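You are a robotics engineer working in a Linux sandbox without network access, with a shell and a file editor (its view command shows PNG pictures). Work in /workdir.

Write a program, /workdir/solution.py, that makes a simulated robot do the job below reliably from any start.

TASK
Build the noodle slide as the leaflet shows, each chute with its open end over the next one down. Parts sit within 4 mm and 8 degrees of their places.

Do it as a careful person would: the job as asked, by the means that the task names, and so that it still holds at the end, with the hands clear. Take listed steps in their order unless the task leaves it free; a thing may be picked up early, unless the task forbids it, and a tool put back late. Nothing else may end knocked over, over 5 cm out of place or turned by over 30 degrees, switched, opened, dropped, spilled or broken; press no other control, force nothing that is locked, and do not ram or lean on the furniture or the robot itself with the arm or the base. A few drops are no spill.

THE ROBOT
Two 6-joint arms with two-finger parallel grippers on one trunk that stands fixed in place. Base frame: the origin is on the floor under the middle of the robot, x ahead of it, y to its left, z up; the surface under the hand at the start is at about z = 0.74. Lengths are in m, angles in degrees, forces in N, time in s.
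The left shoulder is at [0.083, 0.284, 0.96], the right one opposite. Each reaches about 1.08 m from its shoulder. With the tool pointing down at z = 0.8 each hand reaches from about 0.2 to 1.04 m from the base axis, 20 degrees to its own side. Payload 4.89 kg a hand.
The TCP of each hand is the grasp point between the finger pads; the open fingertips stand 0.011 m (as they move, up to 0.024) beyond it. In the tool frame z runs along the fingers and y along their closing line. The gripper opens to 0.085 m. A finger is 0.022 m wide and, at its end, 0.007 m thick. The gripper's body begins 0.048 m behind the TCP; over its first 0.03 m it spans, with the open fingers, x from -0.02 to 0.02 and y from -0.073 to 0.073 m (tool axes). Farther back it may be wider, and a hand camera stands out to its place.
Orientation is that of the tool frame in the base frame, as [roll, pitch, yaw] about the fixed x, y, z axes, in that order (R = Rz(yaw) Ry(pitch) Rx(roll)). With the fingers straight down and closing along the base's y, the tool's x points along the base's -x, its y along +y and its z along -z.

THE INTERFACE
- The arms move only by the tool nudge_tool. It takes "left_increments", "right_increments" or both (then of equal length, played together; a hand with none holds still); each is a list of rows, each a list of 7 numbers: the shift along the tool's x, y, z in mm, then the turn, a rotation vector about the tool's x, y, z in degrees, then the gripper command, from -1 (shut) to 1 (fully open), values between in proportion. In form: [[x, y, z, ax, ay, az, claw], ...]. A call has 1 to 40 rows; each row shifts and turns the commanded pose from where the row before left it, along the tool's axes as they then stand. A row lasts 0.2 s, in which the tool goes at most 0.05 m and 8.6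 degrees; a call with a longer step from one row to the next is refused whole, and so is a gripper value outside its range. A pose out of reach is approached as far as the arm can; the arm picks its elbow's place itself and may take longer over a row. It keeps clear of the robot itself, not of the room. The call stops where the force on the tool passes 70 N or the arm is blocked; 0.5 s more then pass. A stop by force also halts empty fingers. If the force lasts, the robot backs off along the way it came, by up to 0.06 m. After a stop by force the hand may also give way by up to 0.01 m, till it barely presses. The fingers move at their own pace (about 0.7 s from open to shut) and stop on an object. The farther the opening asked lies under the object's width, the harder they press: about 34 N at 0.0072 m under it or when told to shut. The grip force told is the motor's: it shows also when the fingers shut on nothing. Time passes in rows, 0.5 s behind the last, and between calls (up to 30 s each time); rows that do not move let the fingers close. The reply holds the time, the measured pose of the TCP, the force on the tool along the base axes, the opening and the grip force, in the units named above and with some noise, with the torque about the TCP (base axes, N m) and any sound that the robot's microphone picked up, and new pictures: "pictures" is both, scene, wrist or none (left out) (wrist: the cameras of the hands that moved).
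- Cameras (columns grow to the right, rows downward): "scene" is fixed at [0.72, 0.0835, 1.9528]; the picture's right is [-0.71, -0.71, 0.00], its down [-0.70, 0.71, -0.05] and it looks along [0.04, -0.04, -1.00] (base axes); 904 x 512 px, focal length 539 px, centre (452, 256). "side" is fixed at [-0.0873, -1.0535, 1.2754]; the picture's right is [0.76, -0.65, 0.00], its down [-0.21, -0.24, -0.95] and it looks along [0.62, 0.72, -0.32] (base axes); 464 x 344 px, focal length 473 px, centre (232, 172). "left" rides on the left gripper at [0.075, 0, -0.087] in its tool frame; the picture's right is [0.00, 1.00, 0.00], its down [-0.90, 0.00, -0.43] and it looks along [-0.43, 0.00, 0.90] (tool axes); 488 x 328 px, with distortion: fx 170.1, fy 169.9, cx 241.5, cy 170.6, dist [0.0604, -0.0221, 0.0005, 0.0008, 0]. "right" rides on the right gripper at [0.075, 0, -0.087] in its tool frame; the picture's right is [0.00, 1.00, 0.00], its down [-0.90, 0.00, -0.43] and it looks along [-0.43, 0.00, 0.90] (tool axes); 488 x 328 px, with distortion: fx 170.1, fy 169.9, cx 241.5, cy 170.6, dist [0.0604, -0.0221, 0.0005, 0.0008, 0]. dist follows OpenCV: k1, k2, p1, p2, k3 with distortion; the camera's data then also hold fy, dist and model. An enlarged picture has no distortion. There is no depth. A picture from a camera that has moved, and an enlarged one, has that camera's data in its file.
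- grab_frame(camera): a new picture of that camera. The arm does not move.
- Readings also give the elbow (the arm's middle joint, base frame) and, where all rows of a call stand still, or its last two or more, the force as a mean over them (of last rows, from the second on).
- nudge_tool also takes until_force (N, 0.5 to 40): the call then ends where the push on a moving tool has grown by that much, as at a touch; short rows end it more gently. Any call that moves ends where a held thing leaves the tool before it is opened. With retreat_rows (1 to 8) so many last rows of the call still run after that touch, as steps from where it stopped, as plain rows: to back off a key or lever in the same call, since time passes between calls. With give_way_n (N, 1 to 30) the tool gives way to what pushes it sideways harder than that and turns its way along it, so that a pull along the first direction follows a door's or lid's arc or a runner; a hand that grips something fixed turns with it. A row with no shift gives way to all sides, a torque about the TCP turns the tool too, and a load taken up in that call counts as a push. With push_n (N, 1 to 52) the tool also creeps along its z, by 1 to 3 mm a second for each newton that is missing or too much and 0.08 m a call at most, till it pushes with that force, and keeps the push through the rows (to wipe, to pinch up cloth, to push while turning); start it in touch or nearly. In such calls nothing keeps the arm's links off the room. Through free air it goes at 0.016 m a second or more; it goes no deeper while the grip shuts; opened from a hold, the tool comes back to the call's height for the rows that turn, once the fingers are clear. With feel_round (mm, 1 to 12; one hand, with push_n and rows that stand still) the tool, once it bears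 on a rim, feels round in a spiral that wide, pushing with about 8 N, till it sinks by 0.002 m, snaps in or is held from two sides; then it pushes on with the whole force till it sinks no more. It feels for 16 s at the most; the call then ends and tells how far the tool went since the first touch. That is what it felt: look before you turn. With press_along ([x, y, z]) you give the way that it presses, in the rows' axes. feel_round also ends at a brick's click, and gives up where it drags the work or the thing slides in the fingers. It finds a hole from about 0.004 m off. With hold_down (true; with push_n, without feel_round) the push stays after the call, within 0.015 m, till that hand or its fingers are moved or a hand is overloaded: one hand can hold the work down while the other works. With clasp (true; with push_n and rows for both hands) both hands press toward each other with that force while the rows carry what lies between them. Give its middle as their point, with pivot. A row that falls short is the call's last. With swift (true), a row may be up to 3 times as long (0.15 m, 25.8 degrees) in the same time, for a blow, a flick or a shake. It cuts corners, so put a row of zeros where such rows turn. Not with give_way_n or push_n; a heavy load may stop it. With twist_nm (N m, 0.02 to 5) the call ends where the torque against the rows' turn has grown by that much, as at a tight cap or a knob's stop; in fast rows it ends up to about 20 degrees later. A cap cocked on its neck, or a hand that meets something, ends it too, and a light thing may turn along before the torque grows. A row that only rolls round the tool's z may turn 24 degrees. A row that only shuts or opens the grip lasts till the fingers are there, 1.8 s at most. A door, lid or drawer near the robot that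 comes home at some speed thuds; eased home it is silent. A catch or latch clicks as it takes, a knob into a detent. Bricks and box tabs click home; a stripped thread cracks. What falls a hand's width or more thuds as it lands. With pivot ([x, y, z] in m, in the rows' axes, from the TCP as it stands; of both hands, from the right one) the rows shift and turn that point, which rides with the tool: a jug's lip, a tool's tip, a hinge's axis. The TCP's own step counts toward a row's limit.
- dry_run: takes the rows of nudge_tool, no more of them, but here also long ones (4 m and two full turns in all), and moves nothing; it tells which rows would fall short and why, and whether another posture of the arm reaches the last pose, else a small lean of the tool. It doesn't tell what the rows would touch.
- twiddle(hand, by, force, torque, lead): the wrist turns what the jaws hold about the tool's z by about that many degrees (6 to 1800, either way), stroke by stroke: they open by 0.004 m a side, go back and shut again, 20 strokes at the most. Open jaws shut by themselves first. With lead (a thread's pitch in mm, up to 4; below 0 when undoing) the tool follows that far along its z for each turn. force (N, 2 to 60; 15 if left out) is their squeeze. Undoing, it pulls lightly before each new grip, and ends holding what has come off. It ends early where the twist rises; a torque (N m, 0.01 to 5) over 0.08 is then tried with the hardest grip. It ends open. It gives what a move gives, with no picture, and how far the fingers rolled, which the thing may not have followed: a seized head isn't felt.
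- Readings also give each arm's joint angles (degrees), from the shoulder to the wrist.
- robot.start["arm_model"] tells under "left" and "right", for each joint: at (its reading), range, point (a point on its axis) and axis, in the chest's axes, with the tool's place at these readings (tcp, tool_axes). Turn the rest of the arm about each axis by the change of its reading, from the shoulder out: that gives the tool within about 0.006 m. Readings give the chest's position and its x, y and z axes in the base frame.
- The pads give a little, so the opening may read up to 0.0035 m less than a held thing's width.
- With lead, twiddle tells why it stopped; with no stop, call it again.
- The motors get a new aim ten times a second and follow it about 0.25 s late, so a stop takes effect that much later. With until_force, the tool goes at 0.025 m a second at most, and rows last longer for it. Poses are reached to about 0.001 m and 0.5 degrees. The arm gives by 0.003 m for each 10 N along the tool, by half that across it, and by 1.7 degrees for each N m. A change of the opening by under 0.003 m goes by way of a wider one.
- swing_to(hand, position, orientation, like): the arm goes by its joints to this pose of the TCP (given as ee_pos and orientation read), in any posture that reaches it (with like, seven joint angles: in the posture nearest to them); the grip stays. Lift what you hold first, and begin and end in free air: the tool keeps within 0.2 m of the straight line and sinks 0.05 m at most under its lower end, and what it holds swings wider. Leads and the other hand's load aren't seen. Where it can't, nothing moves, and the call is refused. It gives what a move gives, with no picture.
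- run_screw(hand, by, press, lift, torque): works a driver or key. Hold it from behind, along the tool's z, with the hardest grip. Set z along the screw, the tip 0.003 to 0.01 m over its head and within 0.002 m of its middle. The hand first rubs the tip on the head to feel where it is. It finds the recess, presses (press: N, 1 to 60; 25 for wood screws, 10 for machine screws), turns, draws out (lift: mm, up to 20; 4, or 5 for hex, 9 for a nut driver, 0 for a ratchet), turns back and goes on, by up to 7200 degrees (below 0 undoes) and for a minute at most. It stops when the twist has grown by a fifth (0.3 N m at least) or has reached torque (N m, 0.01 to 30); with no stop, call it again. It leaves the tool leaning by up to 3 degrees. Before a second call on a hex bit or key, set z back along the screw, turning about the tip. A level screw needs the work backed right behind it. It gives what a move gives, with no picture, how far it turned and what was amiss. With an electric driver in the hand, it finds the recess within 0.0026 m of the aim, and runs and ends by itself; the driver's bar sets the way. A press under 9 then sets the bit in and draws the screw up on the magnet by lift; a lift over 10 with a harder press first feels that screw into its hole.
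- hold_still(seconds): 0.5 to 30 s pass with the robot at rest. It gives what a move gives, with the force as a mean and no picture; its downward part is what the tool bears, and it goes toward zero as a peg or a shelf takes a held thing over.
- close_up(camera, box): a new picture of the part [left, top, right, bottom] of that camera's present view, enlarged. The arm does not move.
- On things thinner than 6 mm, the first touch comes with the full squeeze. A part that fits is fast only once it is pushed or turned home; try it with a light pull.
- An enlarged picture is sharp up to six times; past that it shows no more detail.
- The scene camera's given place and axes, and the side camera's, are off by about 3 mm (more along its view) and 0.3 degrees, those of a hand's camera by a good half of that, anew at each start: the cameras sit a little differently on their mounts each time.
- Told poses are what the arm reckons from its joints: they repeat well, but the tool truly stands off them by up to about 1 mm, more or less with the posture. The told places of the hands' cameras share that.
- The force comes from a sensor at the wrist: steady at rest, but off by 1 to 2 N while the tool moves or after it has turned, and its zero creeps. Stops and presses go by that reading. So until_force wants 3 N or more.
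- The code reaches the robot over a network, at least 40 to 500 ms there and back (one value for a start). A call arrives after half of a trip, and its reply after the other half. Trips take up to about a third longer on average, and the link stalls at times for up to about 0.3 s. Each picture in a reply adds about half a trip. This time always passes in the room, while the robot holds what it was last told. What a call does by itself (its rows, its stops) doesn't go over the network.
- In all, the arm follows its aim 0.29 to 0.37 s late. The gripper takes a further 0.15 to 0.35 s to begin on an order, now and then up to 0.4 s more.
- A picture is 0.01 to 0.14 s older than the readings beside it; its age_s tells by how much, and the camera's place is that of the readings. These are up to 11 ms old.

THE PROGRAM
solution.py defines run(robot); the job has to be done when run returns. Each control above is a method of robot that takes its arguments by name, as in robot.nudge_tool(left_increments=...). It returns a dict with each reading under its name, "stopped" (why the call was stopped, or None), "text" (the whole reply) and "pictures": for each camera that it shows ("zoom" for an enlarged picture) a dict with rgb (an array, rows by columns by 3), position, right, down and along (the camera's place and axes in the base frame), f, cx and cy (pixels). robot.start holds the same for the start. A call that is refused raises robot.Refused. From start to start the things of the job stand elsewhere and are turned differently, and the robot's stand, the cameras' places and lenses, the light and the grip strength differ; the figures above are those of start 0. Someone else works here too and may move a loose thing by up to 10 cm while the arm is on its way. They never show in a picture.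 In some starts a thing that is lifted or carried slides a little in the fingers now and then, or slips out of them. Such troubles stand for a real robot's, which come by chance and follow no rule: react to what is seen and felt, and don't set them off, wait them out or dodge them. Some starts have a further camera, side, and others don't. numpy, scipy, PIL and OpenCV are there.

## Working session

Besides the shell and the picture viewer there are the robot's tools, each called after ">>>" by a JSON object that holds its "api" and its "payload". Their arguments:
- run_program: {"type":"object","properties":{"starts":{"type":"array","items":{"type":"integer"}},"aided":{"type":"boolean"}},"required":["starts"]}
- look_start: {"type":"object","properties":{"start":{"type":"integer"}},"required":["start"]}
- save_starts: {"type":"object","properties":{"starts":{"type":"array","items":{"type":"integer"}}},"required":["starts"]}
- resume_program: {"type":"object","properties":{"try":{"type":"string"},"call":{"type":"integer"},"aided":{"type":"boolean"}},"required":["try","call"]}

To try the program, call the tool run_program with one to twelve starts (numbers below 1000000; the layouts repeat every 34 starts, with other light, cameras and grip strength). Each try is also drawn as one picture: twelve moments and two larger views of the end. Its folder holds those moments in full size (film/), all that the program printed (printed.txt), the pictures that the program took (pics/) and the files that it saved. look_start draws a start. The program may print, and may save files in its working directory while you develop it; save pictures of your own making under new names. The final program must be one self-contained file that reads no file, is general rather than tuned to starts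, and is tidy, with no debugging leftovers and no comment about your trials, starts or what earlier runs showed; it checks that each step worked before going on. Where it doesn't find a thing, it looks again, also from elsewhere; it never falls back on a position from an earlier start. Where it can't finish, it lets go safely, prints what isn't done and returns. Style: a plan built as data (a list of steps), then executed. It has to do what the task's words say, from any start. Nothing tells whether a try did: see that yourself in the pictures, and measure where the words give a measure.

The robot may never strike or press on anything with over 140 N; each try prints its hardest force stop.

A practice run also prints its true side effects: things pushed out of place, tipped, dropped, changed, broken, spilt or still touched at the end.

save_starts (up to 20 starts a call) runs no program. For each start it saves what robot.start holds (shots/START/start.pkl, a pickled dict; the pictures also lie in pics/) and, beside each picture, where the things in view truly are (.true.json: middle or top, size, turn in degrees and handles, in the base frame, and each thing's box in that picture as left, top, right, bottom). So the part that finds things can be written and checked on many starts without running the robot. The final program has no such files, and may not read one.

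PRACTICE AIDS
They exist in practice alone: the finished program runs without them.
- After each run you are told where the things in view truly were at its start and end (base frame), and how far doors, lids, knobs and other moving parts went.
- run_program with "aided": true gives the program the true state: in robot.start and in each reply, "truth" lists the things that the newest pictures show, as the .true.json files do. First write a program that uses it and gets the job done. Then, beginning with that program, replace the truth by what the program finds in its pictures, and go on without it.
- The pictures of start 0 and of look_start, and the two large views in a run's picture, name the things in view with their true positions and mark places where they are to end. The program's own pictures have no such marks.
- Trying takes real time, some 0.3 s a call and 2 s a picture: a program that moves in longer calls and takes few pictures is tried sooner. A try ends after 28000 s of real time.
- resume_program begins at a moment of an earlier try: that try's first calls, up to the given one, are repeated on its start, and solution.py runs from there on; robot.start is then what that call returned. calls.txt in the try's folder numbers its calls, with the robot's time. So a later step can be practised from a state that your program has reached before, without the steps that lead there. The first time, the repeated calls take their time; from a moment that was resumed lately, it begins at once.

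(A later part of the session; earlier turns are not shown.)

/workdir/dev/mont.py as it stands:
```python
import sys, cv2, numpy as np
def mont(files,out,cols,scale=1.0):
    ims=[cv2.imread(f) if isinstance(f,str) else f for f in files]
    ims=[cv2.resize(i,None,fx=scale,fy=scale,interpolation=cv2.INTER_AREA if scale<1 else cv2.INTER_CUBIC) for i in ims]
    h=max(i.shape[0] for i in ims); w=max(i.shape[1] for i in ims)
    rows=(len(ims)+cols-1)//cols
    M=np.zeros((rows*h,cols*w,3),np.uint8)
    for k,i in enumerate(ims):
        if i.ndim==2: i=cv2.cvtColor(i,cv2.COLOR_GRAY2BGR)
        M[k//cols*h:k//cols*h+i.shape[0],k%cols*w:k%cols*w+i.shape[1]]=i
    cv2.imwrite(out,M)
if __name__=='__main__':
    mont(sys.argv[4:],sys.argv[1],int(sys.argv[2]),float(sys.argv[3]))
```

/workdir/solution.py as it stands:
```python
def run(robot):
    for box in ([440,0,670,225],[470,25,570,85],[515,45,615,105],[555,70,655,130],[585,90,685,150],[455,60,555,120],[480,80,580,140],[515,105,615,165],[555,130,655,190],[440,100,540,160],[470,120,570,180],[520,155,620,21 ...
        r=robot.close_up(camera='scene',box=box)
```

View /workdir/dev/m.png

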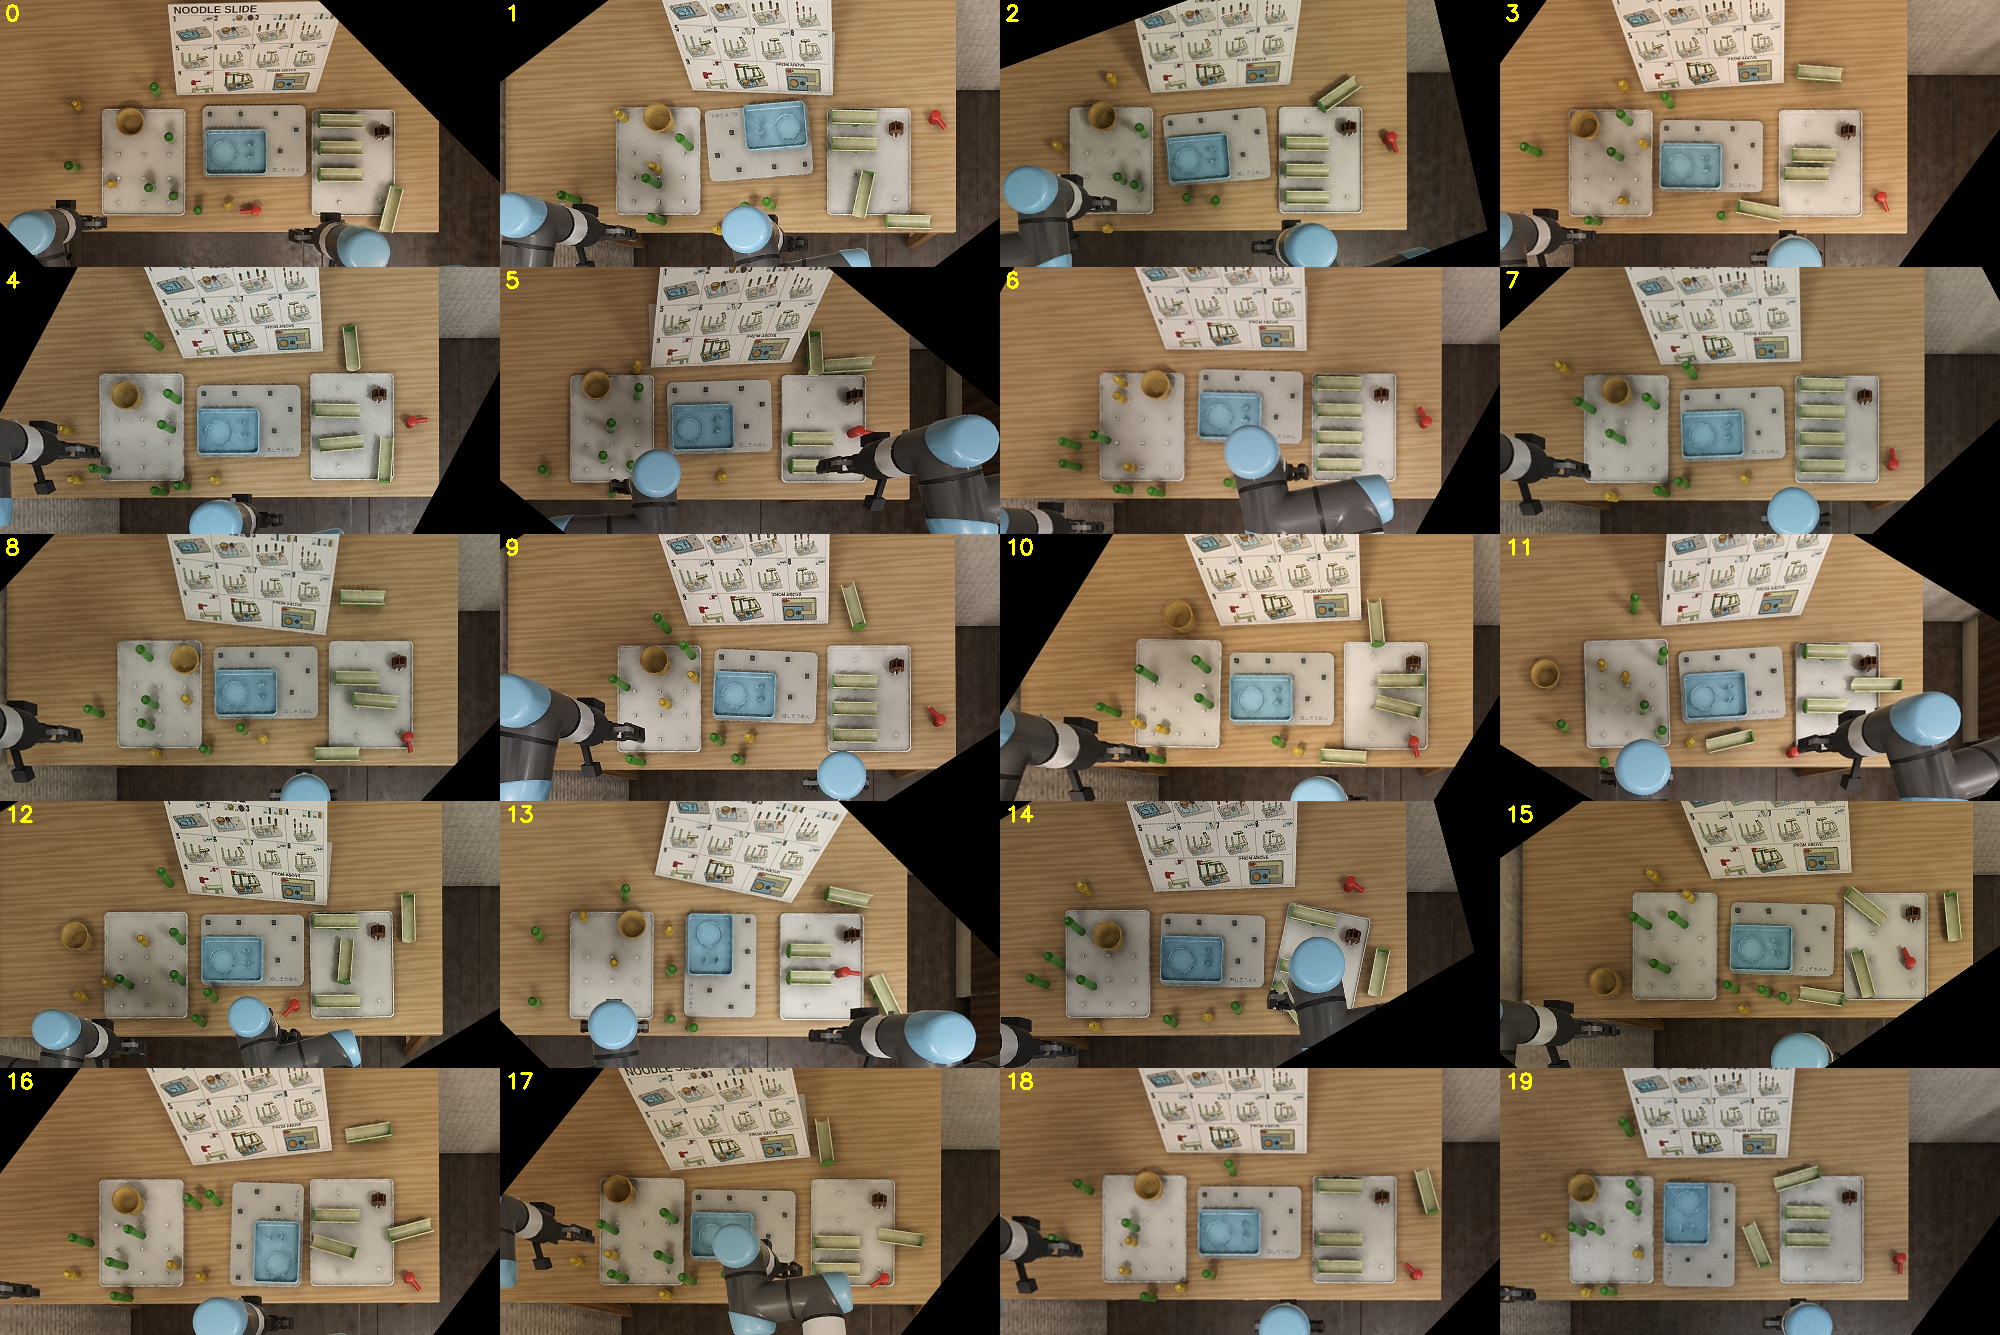

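```bash
cd /workdir; cat > dev/kin0.py <<'E'
import numpy as np, math
from scipy.spatial.transform import Rotation as Rot
UP=np.array([0,0,1.0])
def rot(axis,deg):
    a=np.asarray(axis,float)
    return Rot.from_rotvec(a/np.linalg.norm(a)*math.radians(deg)).as_matrix()
def rz(deg): return rot(UP,deg)
def pose(R=None,p=(0,0,0)):
    T=np.eye(4)
    if R is not None: T[:3,:3]=R
    T[:3,3]=p
    return T
def tool(p,heading=0,lean=0):
    "heading 0: camera toward the robot; lean>0: fingers point away from camera side (camera low)"
    return pose(rz(heading)@rot((0,1,0),-lean)@np.diag([-1.,1,-1]),p)
def fk(m,q):
    T=np.eye(4); pts=[]
    for i in range(7):
        ax=np.array(m['axis'][i]); p=np.array(m['point'][i])
        pts.append(T[:3,:3]@p+T[:3,3])
        if np.linalg.norm(ax)<0.5: continue
        R=rot(ax,q[i]-m['at'][i])
        T=T@pose(R,p-R@p)
    return T@pose(np.array(m['tool_axes']).T,m['tcp']),pts
class Arm:
    def __init__(s,robot,side):
        s.robot=robot; s.side=side; s.claw=1.0; s.read(robot.start)
    def read(s,r):
        s.last=r
        s.T=pose(Rot.from_euler('xyz',r[s.side+'_orientation'],degrees=True).as_matrix(),r[s.side+'_ee_pos'])
        s.force=np.array(r[s.side+'_contact_force']); s.width=r[s.side+'_grip_width']; s.q=r[s.side+'_joint angles']
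    def rows(s,A,B,step=0.045,turn=8.0,claw=None):
        rv=Rot.from_matrix(A[:3,:3].T@B[:3,:3]).as_rotvec(degrees=True)
        d=B[:3,3]-A[:3,3]
        n=max(1,math.ceil(np.linalg.norm(d)/step),math.ceil(np.linalg.norm(rv)/turn))
        out=[]
        for i in range(n):
            R=A[:3,:3]@Rot.from_rotvec(rv*i/n,degrees=True).as_matrix()
            out.append([*map(float,R.T@d/n*1000),*map(float,rv/n),float(s.claw)])
        return out
    def send(s,rows,**kw):
        for i in range(0,len(rows),40):
            r=s.robot.nudge_tool(**{s.side+'_increments':rows[i:i+40]},**kw)
            s.read(r)
            if r['stopped']: print('STOP',r['stopped']); break
        return r
    def go(s,*Ts,step=0.045,still=1,**kw):
        rows=[];A=s.T
        for B in Ts: rows+=s.rows(A,B,step); A=B
        rows+=[[0,0,0,0,0,0,float(s.claw)]]*still
        r=s.send(rows,**kw)
        print(s.side,'t',r['time_s'],'err mm',np.round((s.T[:3,3]-A[:3,3])*1000,2),'deg',np.round(Rot.from_matrix(s.T[:3,:3]@A[:3,:3].T).as_rotvec(degrees=True),2),'F',s.force,'w',s.width)
        return r
    def grip(s,w):
        s.claw=max(-1,min(1,w/0.085*2-1))
        r=s.send([[0,0,0,0,0,0,float(s.claw)]]*2)
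        print(s.side,'grip',w,s.width,r[s.side+'_grip_force'],s.force)
        return r
    def camera(s):
        return s.T@np.array([0.075,0,-0.087,1]), s.T[:3,:3]@np.array([[0,1,0],[-.9023,0,-.4311],[-.4311,0,.9023]]).T
    def zoom(s,P,z):
        c,R=s.camera(); d=R.T@(np.asarray(P)-c[:3])
        x,y=d[0]/d[2],d[1]/d[2]; r2=x*x+y*y; k=1+.0604*r2-.0221*r2*r2
        u=241.5+170.1*x*k; v=170.6+169.9*y*k
        w,h=244/z,164/z
        u=min(max(u,w),488-w); v=min(max(v,h),328-h)
        return s.robot.close_up(camera=s.side,box=[u-w,v-h,u+w,v+h])
def camat(P,dist,heading,elev_from_vertical):
    "tool pose whose camera looks at P from dist"
    T=tool((0,0,0),heading,elev_from_vertical-25.54)
    R=T[:3,:3]
    d=R@np.array([-.4311,0,.9023]); 
    # aim a little above the fingers
    d=rot(R[:,1],12)@d
    T[:3,3]=np.asarray(P)-d*dist-R@np.array([0.075,0,-0.087])
    return T
E
cat dev/kin0.py > solution.py; cat >> solution.py <<'E'
def run(robot):
    L=Arm(robot,'left'); R=Arm(robot,'right')
    L.go(tool((0.6,0.4,1.0)))
    for k in range(3):
        r=L.send([[0,0,0,0,0,0,1]]); print(r['left_ee_pos'],r['left_orientation'])
    print(r['text'])
    R.go(tool((0.83,-0.12,0.92),0,0),pictures='wrist')
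    r=R.zoom((0.86,-0.05,0.75),2); print({k:v for k,v in r['pictures']['zoom'].items() if k!='rgb'}, r['text'])
    R.go(tool((0.83,-0.05,0.87),0,15),pictures='both')
    R.zoom((0.85,-0.045,0.77),4)
    R.zoom((0.85,0.02,0.77),2.5)
    R.go(tool((0.80,-0.15,0.82),0,15),pictures='wrist')
    R.zoom((0.855,-0.145,0.76),6)
    R.go(tool((0.80,-0.15,0.9),0,15),tool((0.89,-0.44,0.86),0,15),pictures='wrist')
    R.zoom((0.905,-0.44,0.77),4)
    R.go(tool((0.88,-0.46,0.84),-50,15),pictures='wrist')
    R.zoom((0.905,-0.44,0.77),4)
    R.go(tool((0.88,-0.46,0.9),-50,15),tool((0.72,-0.32,0.87),0,35),pictures='both')
    R.zoom((0.776,-0.316,0.77),2.5)
    L.go(tool((0.72,0.36,0.9),0,20),pictures='both')
    L.zoom((0.748,0.362,0.77),6)
    L.zoom((0.737,0.246,0.79),4)
    L.go(tool((0.88,0.33,0.87),0,20),pictures='wrist')
    L.zoom((0.93,0.33,0.77),3)
E
```

```text
(no output)
```

>>> {"api": "run_program", "payload": {"starts": [0], "aided": true}}

```text
start 0: the program ran to its end; ended at 23 s after 22 calls; force stops 0; side effects: none; picture: runs/004_start0/film.png
truly, at the start (base frame, m): noodle slide base middle [0.879, -0.062, 0.765], turned -89.0 degrees; short post middle [0.687, 0.016, 0.764], turned -65.0 degrees; chute middle [0.677, -0.461, 0.765], turned 167.0 degrees; long post middle [0.737, 0.246, 0.786], turned -176.0 degrees; chute middle [0.776, -0.316, 0.765], turned -90.0 degrees; long post middle [0.8, 0.475, 0.782], turned -157.0 degrees; short post middle [0.985, 0.468, 0.764], turned -38.0 degrees; chute middle [0.855, -0.316, 0.765], turned -90.0 degrees; long post middle [0.714, 0.176, 0.786], turned -77.0 degrees; long post middle [1.026, 0.231, 0.782], turned 83.0 degrees; chute middle [0.934, -0.316, 0.765], turned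 -90.0 degrees; long post middle [0.882, 0.189, 0.786], turned -74.0 degrees; long post middle [0.673, 0.105, 0.782], turned 154.0 degrees; short post middle [0.748, 0.362, 0.768], turned 77.0 degrees; spout middle [0.67, -0.05, 0.759], turned 94.0 degrees; water wheel middle [0.905, -0.44, 0.769], turned -90.0 degrees
truly, at the end (base frame, m): noodle slide base middle [0.879, -0.062, 0.765], turned -89.0 degrees; short post middle [0.687, 0.016, 0.764], turned -65.0 degrees; chute middle [0.677, -0.461, 0.765], turned 167.0 degrees; long post middle [0.737, 0.246, 0.786], turned -176.0 degrees; chute middle [0.776, -0.316, 0.765], turned -90.0 degrees; long post middle [0.8, 0.475, 0.782], turned -157.0 degrees; short post middle [0.985, 0.468, 0.764], turned -38.0 degrees; chute middle [0.855, -0.316, 0.765], turned -90.0 degrees; long post middle [0.714, 0.176, 0.786], turned -77.0 degrees; long post middle [1.026, 0.231, 0.782], turned 83.0 degrees; chute middle [0.934, -0.316, 0.765], turned -90.0 degrees; long post middle [0.882, 0.189, 0.786], turned -74.0 degrees; long post middle [0.673, 0.105, 0.782], turned 154.0 degrees; short post middle [0.748, 0.362, 0.768], turned 77.0 degrees; spout middle [0.67, -0.05, 0.759], turned 94.0 degrees; water wheel middle [0.905, -0.44, 0.769], turned -90.0 degrees
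left t 1.3 err mm [-0.1  0.4  0.5] deg [ 0.  -0.1 -0. ] F [-0.7  0.1 -0.2] w 0.0853
[0.6002, 0.4003, 1.0003] [180.0, 0.0, 180.0]
[0.6002, 0.4003, 1.0003] [180.0, 0.0, 180.0]
[0.6002, 0.4003, 1.0003] [180.0, 0.0, 180.0]
time_s: 4.0
left_ee_pos: [0.6002, 0.4003, 1.0003]
left_orientation: [180.0, 0.0, 180.0]
left_contact_force: [-0.5, 0.1, 0.2]
left_mean force: [-0.48, 0.08, 0.17]
left_torque: [0.0, -0.07, 0.02]
left_grip_width: 0.0853
left_grip_force: 0.0
left_joint angles: [-12.3, 7.7, 0.0, 103.0, 110.8, 90.0, -12.3]
left_elbow: [0.1171, 0.425, 1.381]
right_ee_pos: [0.6289, -0.1759, 1.0214]
right_orientation: [180.0, -0.1, -180.0]
right_contact_force: [-0.1, 0.6, -0.4]
right_mean force: [-0.21, 0.7, -0.18]
right_torque: [-0.07, -0.02, -0.01]
right_grip_width: 0.0853
right_grip_force: 0.1
right_joint angles: [10.7, 17.3, 0.0, 87.8, 105.1, 90.0, 10.7]
right_elbow: [0.1829, -0.3901, 1.366]
left joints allow a turn about the tool's z of: [160.0, -180.0]
chest position: [-0.0, -0.0, 0.9602]
chest axes: [[1.0, 0.0, 0.0], [0.0, 1.0, 0.0], [0.0, 0.0, 1.0]]
right t 6.1 err mm [ 0.5 -0.1 -0.3] deg [0.  0.1 0. ] F [ 0.2  0.5 -1. ] w 0.0853
{'position': array([ 0.7548, -0.12  ,  1.0069]), 'right': array([4.e-04, 1.e+00, 8.e-04]), 'down': array([ 9.025e-01, -8.000e-04,  4.305e-01]), 'along': array([ 4.305e-01,  5.000e-04, -9.025e-01]), 'f': 344.9, 'cx': 161.5, 'cy': 183.1, 'age_s': 0.047} 2.03 times; it has an f, cx and cy of its own
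right t 7.6 err mm [-0.7  0.3  0.4] deg [-0.1  -0.3  -0.03] F [-1.3  0.4 -1.8] w 0.0853
right t 9.7 err mm [ 0.2  0.1 -0.6] deg [ 0.1   0.1  -0.07] F [-0.9  0.5 -1.9] w 0.0853
right t 12.6 err mm [ 0.9 -0.4  0.7] deg [ 0.1   0.2  -0.07] F [-0.9  0.2 -1.9] w 0.0853
right t 15.1 err mm [ 0.1  0.3 -0.1] deg [ 0.  -0.   0.4] F [-3.  1. -1.] w 0.0853
right t 18.1 err mm [-0.1  1.  -0.4] deg [ 0.08 -0.2  -0.14] F [-1.4  0.9 -2.6] w 0.0853
left t 20.1 err mm [-0.1 -0.1  0. ] deg [0.19 0.1  0.07] F [-1.  -0.6  0.2] w 0.0853
left t 22.4 err mm [ 0.1 -0.2 -0.7] deg [-0.   0.2  0.1] F [-0.9 -0.9  0.3] w 0.0853
```

```bash
cd /workdir; ls runs/004_start0/pics/*.png | xargs -n1 basename | tr '\n' ' '; cat runs/004_start0/calls.txt | head -8; python3 dev/mont.py dev/m.png 4 1.0 $(ls runs/004_start0/pics/*.png | grep -v -e 000_ -e scene -e side)
```

```text
000_left.png 000_right.png 000_scene.png 000_side.png 005_right.png 007_zoom.png 008_right.png 008_scene.png 009_zoom.png 010_zoom.png 011_right.png 012_zoom.png 013_right.png 014_zoom.png 016_right.png 017_zoom.png 018_right.png 018_scene.png 019_zoom.png 020_left.png 020_scene.png 021_zoom.png 022_zoom.png 023_left.png 024_zoom.png 1 1.3 s nudge_tool
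2 2.2 s nudge_tool
3 3.1 s nudge_tool
4 4.0 s nudge_tool
5 6.1 s nudge_tool
6 6.2 s close_up
7 7.6 s nudge_tool
8 7.9 s close_up
```

View /workdir/dev/m.png

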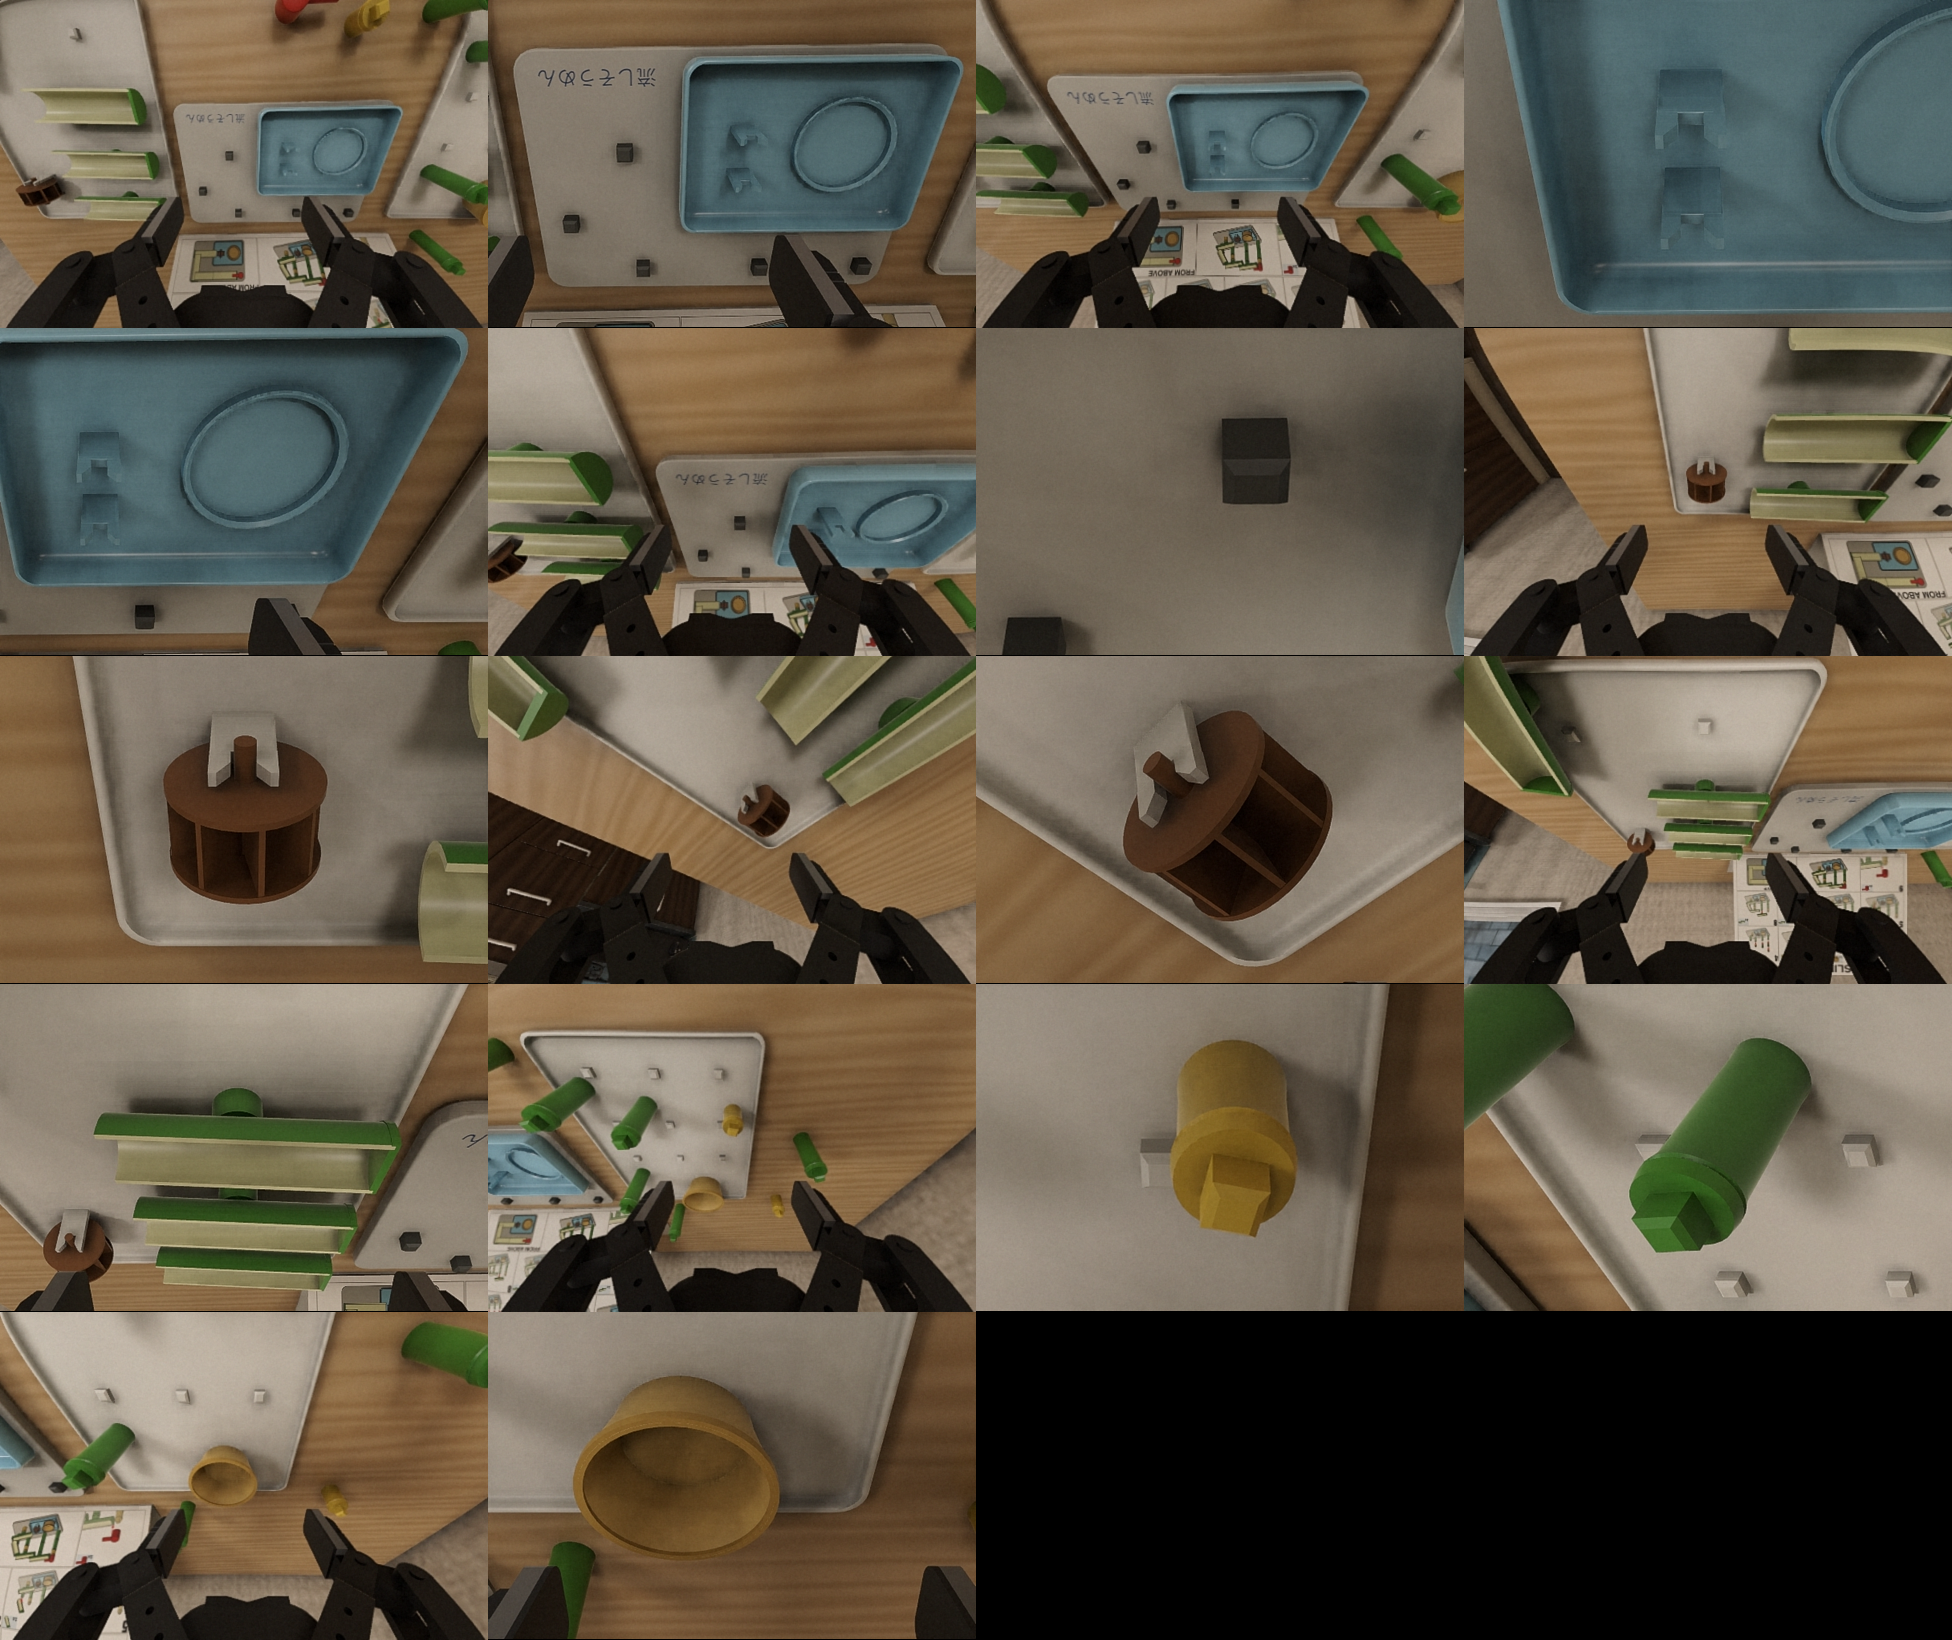

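```bash
cd /workdir; cat >> dev/kin0.py <<'E'
def ik(side,T):
    s=1 if side=='left' else -1
    zt=T[:3,2]; W=T[:3,3]-0.242*zt-np.array([0.06,0.42*s,0.96])
    d=math.hypot(W[0],W[1]); off=-0.134*s
    phi=math.atan2(W[1],W[0])-math.asin(off/d); r=math.sqrt(d*d-off*off)
    u=np.array([math.cos(phi),math.sin(phi),0]); n=np.array([-u[1],u[0],0])
    a=np.cross(zt,n); a/=np.linalg.norm(a)
    x,z=r-0.1*(a@u),W[2]-0.1*a[2]
    D=math.hypot(x,z); c=(D*D-.425**2-.392**2)/(2*.425*.392)
    if abs(c)>1: return None
    q4=math.acos(c); q2=math.atan2(x,z)-math.atan2(.392*math.sin(q4),.425+.392*c)
    q5=q2+q4+math.atan2(a[2],a@u); q6=math.pi/2+s*math.asin(zt@n)
    q7=s*math.atan2(np.cross(-a,T[:3,0])@-zt,-a@T[:3,0])
    return np.degrees([-s*phi,q2,0,q4,q5,q6,q7])
def lookfrom(side,C,P,prefer=None,off=12):
    best=None
    d=np.asarray(P,float)-C; d/=np.linalg.norm(d)
    dt=rot((0,1,0),-off)@np.array([-.4311,0,.9023])
    R0=Rot.align_vectors([d],[dt])[0].as_matrix()
    for roll in range(0,360,10):
        R=rot(d,roll)@R0
        T=pose(R,C-R@np.array([0.075,0,-0.087])); q=ik(side,T)
        if q is None or q[3]<15 or q[3]>150 or abs(q[6])>165 or abs(q[5]-90)>65 or not -55<q[4]<260: continue
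        sc=R[2,2]+0.002*abs(q[6]) if prefer is None else -R[:,2]@prefer
        if best is None or sc<best[0]: best=(sc,T,q)
    return best[1:] if best else (None,None)
E
cat > dev/t.py <<'E'
import sys; sys.path.insert(0,'dev')
from kin0 import *
import pickle
for s in range(0,20,4):
    st=pickle.load(open(f'shots/{s}/start.pkl','rb'))
    for side in('left','right'):
        T=pose(Rot.from_euler('xyz',st[side+'_orientation'],degrees=True).as_matrix(),st[side+'_ee_pos'])
        print(np.round(ik(side,T)-st[side+'_joint angles'],1), st['arm_model'][side]['point'][0])
for side in('left','right'):
    T=tool((0.8,0.1,0.9),40,30); q=ik(side,T); print(q); print(np.round(fk(st['arm_model'][side],q)[0]-T,3))
E
python3 dev/t.py
cat dev/kin0.py > solution.py; cat >> solution.py <<'E'
def view(A,C,P,z,**k):
    T,q=lookfrom(A.side,np.array(C),P,**k)
    if T is None: print('no pose',C); return
    print(np.round(T[:3,3],3),np.round(q))
    A.go(T,still=3); A.zoom(P,z)
def run(robot):
    L=Arm(robot,'left'); R=Arm(robot,'right')
    L.grip(0.05)
    L.go(tool((0.673,0.105,0.92),0,0))
    L.go(tool((0.673,0.105,0.797),0,0),pictures='wrist'); L.zoom((0.673,0.105,0.8),3)
    L.grip(0); L.grip(0); L.zoom((0.673,0.105,0.8),3)
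    L.go(tool((0.673,0.105,1.0),0,0),pictures='wrist')
    # tool horizontal, pointing to -y
    Rh=rot((1,0,0),-60)@tool((0,0,0))[:3,:3]
    L.go(pose(Rh,(0.65,0.1,1.05)),pictures='both')
    z=Rh[:,2]; P=np.array([0.65,0.1,1.05])+z*0.057
    print('z',z)
    view(R,P+np.array([0,-0.15,0.0]),P,6)
    robot.grab_frame(camera='right')
    robot.grab_frame(camera='side')
    Rh=rot((1,0,0),-85)@tool((0,0,0))[:3,:3]
    L.go(pose(Rh,(0.65,0.1,1.025)),still=3)
    P=np.array([0.65,0.1,1.025])+Rh[:,2]*0.057
    R.zoom(P,6)
    R.go(tool((0.65,-0.2,1.1)))
    L.go(tool((0.673,0.105,1.0),0,0))
    L.go(tool((0.673,0.105,0.81),0,0))
    r=L.go(tool((0.673,0.105,0.79),0,0),step=0.002,still=0,until_force=4); print(r['text'])
    L.grip(0.05)
    L.go(tool((0.673,0.105,1.0),0,0),tool((0.6,0.35,1.0),0,0))
    R.grip(0.06)
    R.go(tool((0.776,-0.316,0.9),90,0))
    R.go(tool((0.776,-0.316,0.777),90,0),pictures='wrist'); R.zoom((0.776,-0.316,0.78),2)
    R.grip(0); R.grip(0); R.zoom((0.776,-0.316,0.78),2)
    r=R.go(tool((0.776,-0.316,0.80),90,0),step=0.002); print(r['text'])
    R.go(tool((0.776,-0.316,1.0),90,0))
    R.go(tool((0.65,-0.1,1.05),0,0),pictures='both')
    P=np.array([0.65,-0.1,1.04])
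    view(L,P+np.array([0,0.2,0.0]),P,3)
    robot.grab_frame(camera='left')
    R.go(tool((0.65,-0.1,1.05),90,0),still=3); L.zoom(P,4);robot.grab_frame(camera='left')
    R.go(tool((0.65,-0.1,1.05),-90,0),still=3); L.zoom(P,4);robot.grab_frame(camera='left')
    R.go(tool((0.65,-0.1,1.05),0,0),pose(rot((1,0,0),70)@tool((0,0,0))[:3,:3],(0.65,-0.1,1.05)),still=3); L.zoom(P,3); L.zoom(P,6)
E
```

```text
[ 0.1 -0.   0.  -0.   0.   0.   0.1] [0.06, 0.42, 0.0]
[-0.  -0.   0.   0.1 -0.1 -0.  -0. ] [0.06, -0.42, 0.0]
[ 0.   0.   0.  -0.1 -0.   0.   0. ] [0.06, 0.42, 0.0]
[-0.1 -0.   0.  -0.  -0.  -0.1 -0.1] [0.06, -0.42, 0.0]
[ 0.  0.  0. -0. -0. -0.  0.] [0.06, 0.42, 0.0]
[ 0.  0.  0. -0. -0.  0.  0.] [0.06, -0.42, 0.0]
[ 0.  -0.   0.  -0.   0.1  0.  -0.1] [0.06, 0.42, 0.0]
[ 0.  0.  0.  0. -0. -0.  0.] [0.06, -0.42, 0.0]
[ 0. -0.  0.  0.  0. -0.  0.] [0.06, 0.42, 0.0]
[ 0.   0.   0.   0.  -0.  -0.  -0.1] [0.06, -0.42, 0.0]
[ 21.41264009  45.18554908   0.          71.59023148 132.21918237
 116.04291829  57.82055313]
[[-0.    0.    0.    0.  ]
 [ 0.    0.    0.    0.  ]
 [-0.    0.    0.   -0.96]
 [ 0.    0.    0.    0.  ]]
[ 24.49785016  50.97985487   0.          64.17342955 144.24250704
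  82.320173   -13.50684382]
[[ 0.   -0.    0.    0.  ]
 [-0.   -0.    0.    0.  ]
 [-0.   -0.    0.   -0.96]
 [ 0.    0.    0.    0.  ]]
```

>>> {"api": "run_program", "payload": {"starts": [0], "aided": true}}

```text
start 0: the program ran to its end; ended at 75 s after 43 calls; force stops 0; side effects: slide chute2 is still touched; picture: runs/005_start0/film.png
truly, at the start (base frame, m): noodle slide base middle [0.879, -0.062, 0.765], turned -89.0 degrees; short post middle [0.687, 0.016, 0.764], turned -65.0 degrees; chute middle [0.677, -0.461, 0.765], turned 167.0 degrees; long post middle [0.737, 0.246, 0.786], turned -176.0 degrees; chute middle [0.776, -0.316, 0.765], turned -90.0 degrees; long post middle [0.8, 0.475, 0.782], turned -157.0 degrees; short post middle [0.985, 0.468, 0.764], turned -38.0 degrees; chute middle [0.855, -0.316, 0.765], turned -90.0 degrees; long post middle [0.714, 0.176, 0.786], turned -77.0 degrees; long post middle [1.026, 0.231, 0.782], turned 83.0 degrees; chute middle [0.934, -0.316, 0.765], turned -90.0 degrees; long post middle [0.882, 0.189, 0.786], turned -74.0 degrees; long post middle [0.673, 0.105, 0.782], turned 154.0 degrees; short post middle [0.748, 0.362, 0.768], turned 77.0 degrees; spout middle [0.67, -0.05, 0.759], turned 94.0 degrees; water wheel middle [0.905, -0.44, 0.769], turned -90.0 degrees
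truly, at the end (base frame, m): noodle slide base middle [0.879, -0.062, 0.765], turned -89.0 degrees; short post middle [0.687, 0.016, 0.764], turned -65.0 degrees; chute middle [0.677, -0.461, 0.765], turned 167.0 degrees; long post middle [0.737, 0.246, 0.786], turned -176.0 degrees; chute middle [0.652, -0.086, 1.046], turned 176.0 degrees; long post middle [0.8, 0.475, 0.782], turned -157.0 degrees; short post middle [0.985, 0.468, 0.764], turned -38.0 degrees; chute middle [0.855, -0.316, 0.765], turned -90.0 degrees; long post middle [0.714, 0.176, 0.786], turned -77.0 degrees; long post middle [1.026, 0.231, 0.782], turned 83.0 degrees; chute middle [0.934, -0.316, 0.765], turned -90.0 degrees; long post middle [0.882, 0.189, 0.786], turned -74.0 degrees; long post middle [0.672, 0.105, 0.782], turned 154.0 degrees; short post middle [0.748, 0.362, 0.768], turned 77.0 degrees; spout middle [0.67, -0.05, 0.759], turned 94.0 degrees; water wheel middle [0.905, -0.44, 0.769], turned -90.0 degrees
ow: [0.3181, 0.3391, 1.2879]
right_ee_pos: [0.651, -0.1996, 1.1003]
right_orientation: [179.8, -0.2, -179.7]
right_contact_force: [0.0, 1.0, -1.0]
right_torque: [-0.13, -0.01, 0.0]
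right_grip_width: 0.0853
right_grip_force: 0.0
right_joint angles: [8.1, 17.2, 0.0, 76.3, 93.3, 89.8, 7.8]
right_elbow: [0.1831, -0.3949, 1.3658]
left joints allow a turn about the tool's z of: [190.0, -160.0]
chest position: [-0.0, -0.0, 0.9602]
chest axes: [[1.0, 0.0, 0.0], [0.0, 1.0, 0.0], [0.0, 0.0, 1.0]]
stopped in row 9 (left hand): the force on the tool changed by as much as was asked; the commanded pose now lies on the row's line, as far along as the tool got
left grip 0.05 0.0504 0.2 [-0.1 -0.4  0.3]
left t 35.7 err mm [ 1.6 -0.5  0.6] deg [ 0.1  0.1 -0.4] F [-0.3 -0.2  0.3] w 0.0504
right grip 0.06 0.0604 0.0 [-0.4  0.7 -0.4]
right t 40.5 err mm [-0.2  0.  -0.1] deg [ 0.2 -0.1  0.1] F [ 4.6  1.2 -0.2] w 0.0604
right t 42.0 err mm [-0.1 -0.9 -0.1] deg [-0.2  0.2  0.1] F [4.  0.6 0. ] w 0.06
right grip 0 0.0396 34.0 [4.  0.8 0.6]
right grip 0 0.0396 34.2 [3.9 0.9 0.8]
right t 48.6 err mm [ 0.1  0.7 -0.3] deg [-0.2  0.1  0.1] F [ 4.6  1.4 -0.5] w 0.0396
time_s: 48.6
left_ee_pos: [0.6015, 0.3496, 1.0006]
left_orientation: [179.8, -0.1, 179.6]
left_contact_force: [0.2, -0.2, 0.2]
left_torque: [-0.01, 0.0, -0.04]
left_grip_width: 0.0504
left_grip_force: 0.1
left_joint angles: [-6.7, 8.5, 0.0, 102.0, 110.4, 90.2, -7.1]
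left_elbow: [0.123, 0.42, 1.3801]
right_ee_pos: [0.7761, -0.3153, 0.7997]
right_orientation: [179.9, -0.2, -89.9]
right_contact_force: [4.6, 1.4, -0.5]
right_torque: [-0.15, 0.64, -0.04]
right_grip_width: 0.0396
right_grip_force: 33.9
right_joint angles: [-2.3, 43.4, 0.0, 82.0, 125.2, 90.2, -92.4]
right_elbow: [0.352, -0.4248, 1.2689]
right joints allow a turn about the tool's z of: [260.0, -80.0]
chest position: [-0.0, -0.0, 0.9602]
chest axes: [[1.0, 0.0, 0.0], [0.0, 1.0, 0.0], [0.0, 0.0, 1.0]]
right t 50.5 err mm [-0.8 -1.   0.5] deg [ 0.2 -0.1 -0.4] F [ 4.7  0.8 -1. ] w 0.0396
right t 53.8 err mm [-0.1  0.1 -0.8] deg [0.  0.  0.1] F [-0.1  0.6 -0.7] w 0.0396
[ 0.65  -0.015  1.046] [ 10.  25.   0.  91. 126.  38. -74.]
left t 57.8 err mm [ 1.62  0.18 -0.86] deg [-0.   -0.02  0.33] F [ 0.9 -0.1 -2.4] w 0.0504
right t 61.9 err mm [ 0.1 -0.2  0.3] deg [-0.1 -0.1 -0.1] F [4.1 0.6 0. ] w 0.0396
right t 68.2 err mm [-0.5 -1.   0.8] deg [-0.1  0.2  0.3] F [-5.2 -3.  -0.7] w 0.0396
right t 74.1 err mm [ 0.6  2.  -0.3] deg [ 0.2 -0.3 -0.4] F [-2.   0.2  0.1] w 0.0396
```

```bash
cd /workdir; grep -v -e '^left_' -e '^right_' -e chest runs/005_start0/printed.txt | head -24; ls runs/005_start0/pics/*.png | xargs -n1 basename | tr '\n' ' ';  python3 dev/mont.py dev/m.png 4 1.0 $(ls runs/005_start0/pics/*.png | grep -v -e 000_ -e scene )
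```

```text
left grip 0.05 0.0504 0.1 [-0.5  0.  -0.2]
left t 4.0 err mm [ 0.4  0.  -0.9] deg [ 0. -0. -0.] F [-0.6  0.1 -0.1] w 0.0504
left t 5.5 err mm [0.  0.2 0.3] deg [ 0. -0. -0.] F [-0.3  0.3  0.2] w 0.0504
left grip 0 0.026 33.7 [-0.3  0.2  0.3]
left grip 0 0.026 34.1 [-0.1  0.4  0.4]
left t 10.6 err mm [-0.6  0.4 -0.3] deg [ 0. -0. -0.] F [-0.4  0.2  0.5] w 0.026
left t 13.2 err mm [ 0.9 -0.3  0.3] deg [-0.   0.  -0.2] F [-0.7 -1.5  0.4] w 0.026
z [ 0.        -0.8660254 -0.5      ]
[0.65  0.015 1.028] [ 10.  26.   0.  92. 129.  38. -73.]
right t 17.2 err mm [ 0.52 -0.12  0.24] deg [-0.   -0.15 -0.19] F [ 1.1 -0.2 -1.4] w 0.0853
left t 19.9 err mm [-0.5 -0.2  0.5] deg [ 0.2 -0.1  0.2] F [-1.3 -1.2  0.9] w 0.026
right t 23.6 err mm [1.  0.1 0.4] deg [0.2 0.2 0.2] F [ 0.1  1.6 -0.7] w 0.0853
left t 26.8 err mm [-0.3 -0.3 -1.1] deg [-0.2  0.1  0.2] F [-0.8  0.1 -0.2] w 0.026
left t 28.6 err mm [-0.2  0.1  0.5] deg [ 0.1  0.1 -0.3] F [-0.5  0.  -0.4] w 0.026
STOP stopped in row 9 (left hand): the force on the tool changed by as much as was asked; the commanded pose now lies on the row's line, as far along as the tool got
left t 31.1 err mm [-0.6  0.3  7.8] deg [-0.2 -0.2  0.2] F [-0.4 -0.6  0.5] w 0.026
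time_s: 31.1
left joints allow a turn about the tool's z of: [190.0, -160.0]
stopped in row 9 (left hand): the force on the tool changed by as much as was asked; the commanded pose now lies on the row's line, as far along as the tool got
left grip 0.05 0.0504 0.2 [-0.1 -0.4  0.3]
left t 35.7 err mm [ 1.6 -0.5  0.6] deg [ 0.1  0.1 -0.4] F [-0.3 -0.2  0.3] w 0.0504
right grip 0.06 0.0604 0.0 [-0.4  0.7 -0.4]
right t 40.5 err mm [-0.2  0.  -0.1] deg [ 0.2 -0.1  0.1] F [ 4.6  1.2 -0.2] w 0.0604
right t 42.0 err mm [-0.1 -0.9 -0.1] deg [-0.2  0.2  0.1] F [4.  0.6 0. ] w 0.06
000_left.png 000_right.png 000_scene.png 000_side.png 003_left.png 005_zoom.png 008_zoom.png 009_left.png 011_left.png 011_scene.png 013_zoom.png 014_right.png 015_side.png 018_zoom.png 030_right.png 031_zoom.png 034_zoom.png 038_right.png 038_scene.png 040_zoom.png 041_left.png 044_zoom.png 045_left.png 048_zoom.png 049_left.png 052_zoom.png 053_zoom.png 
```

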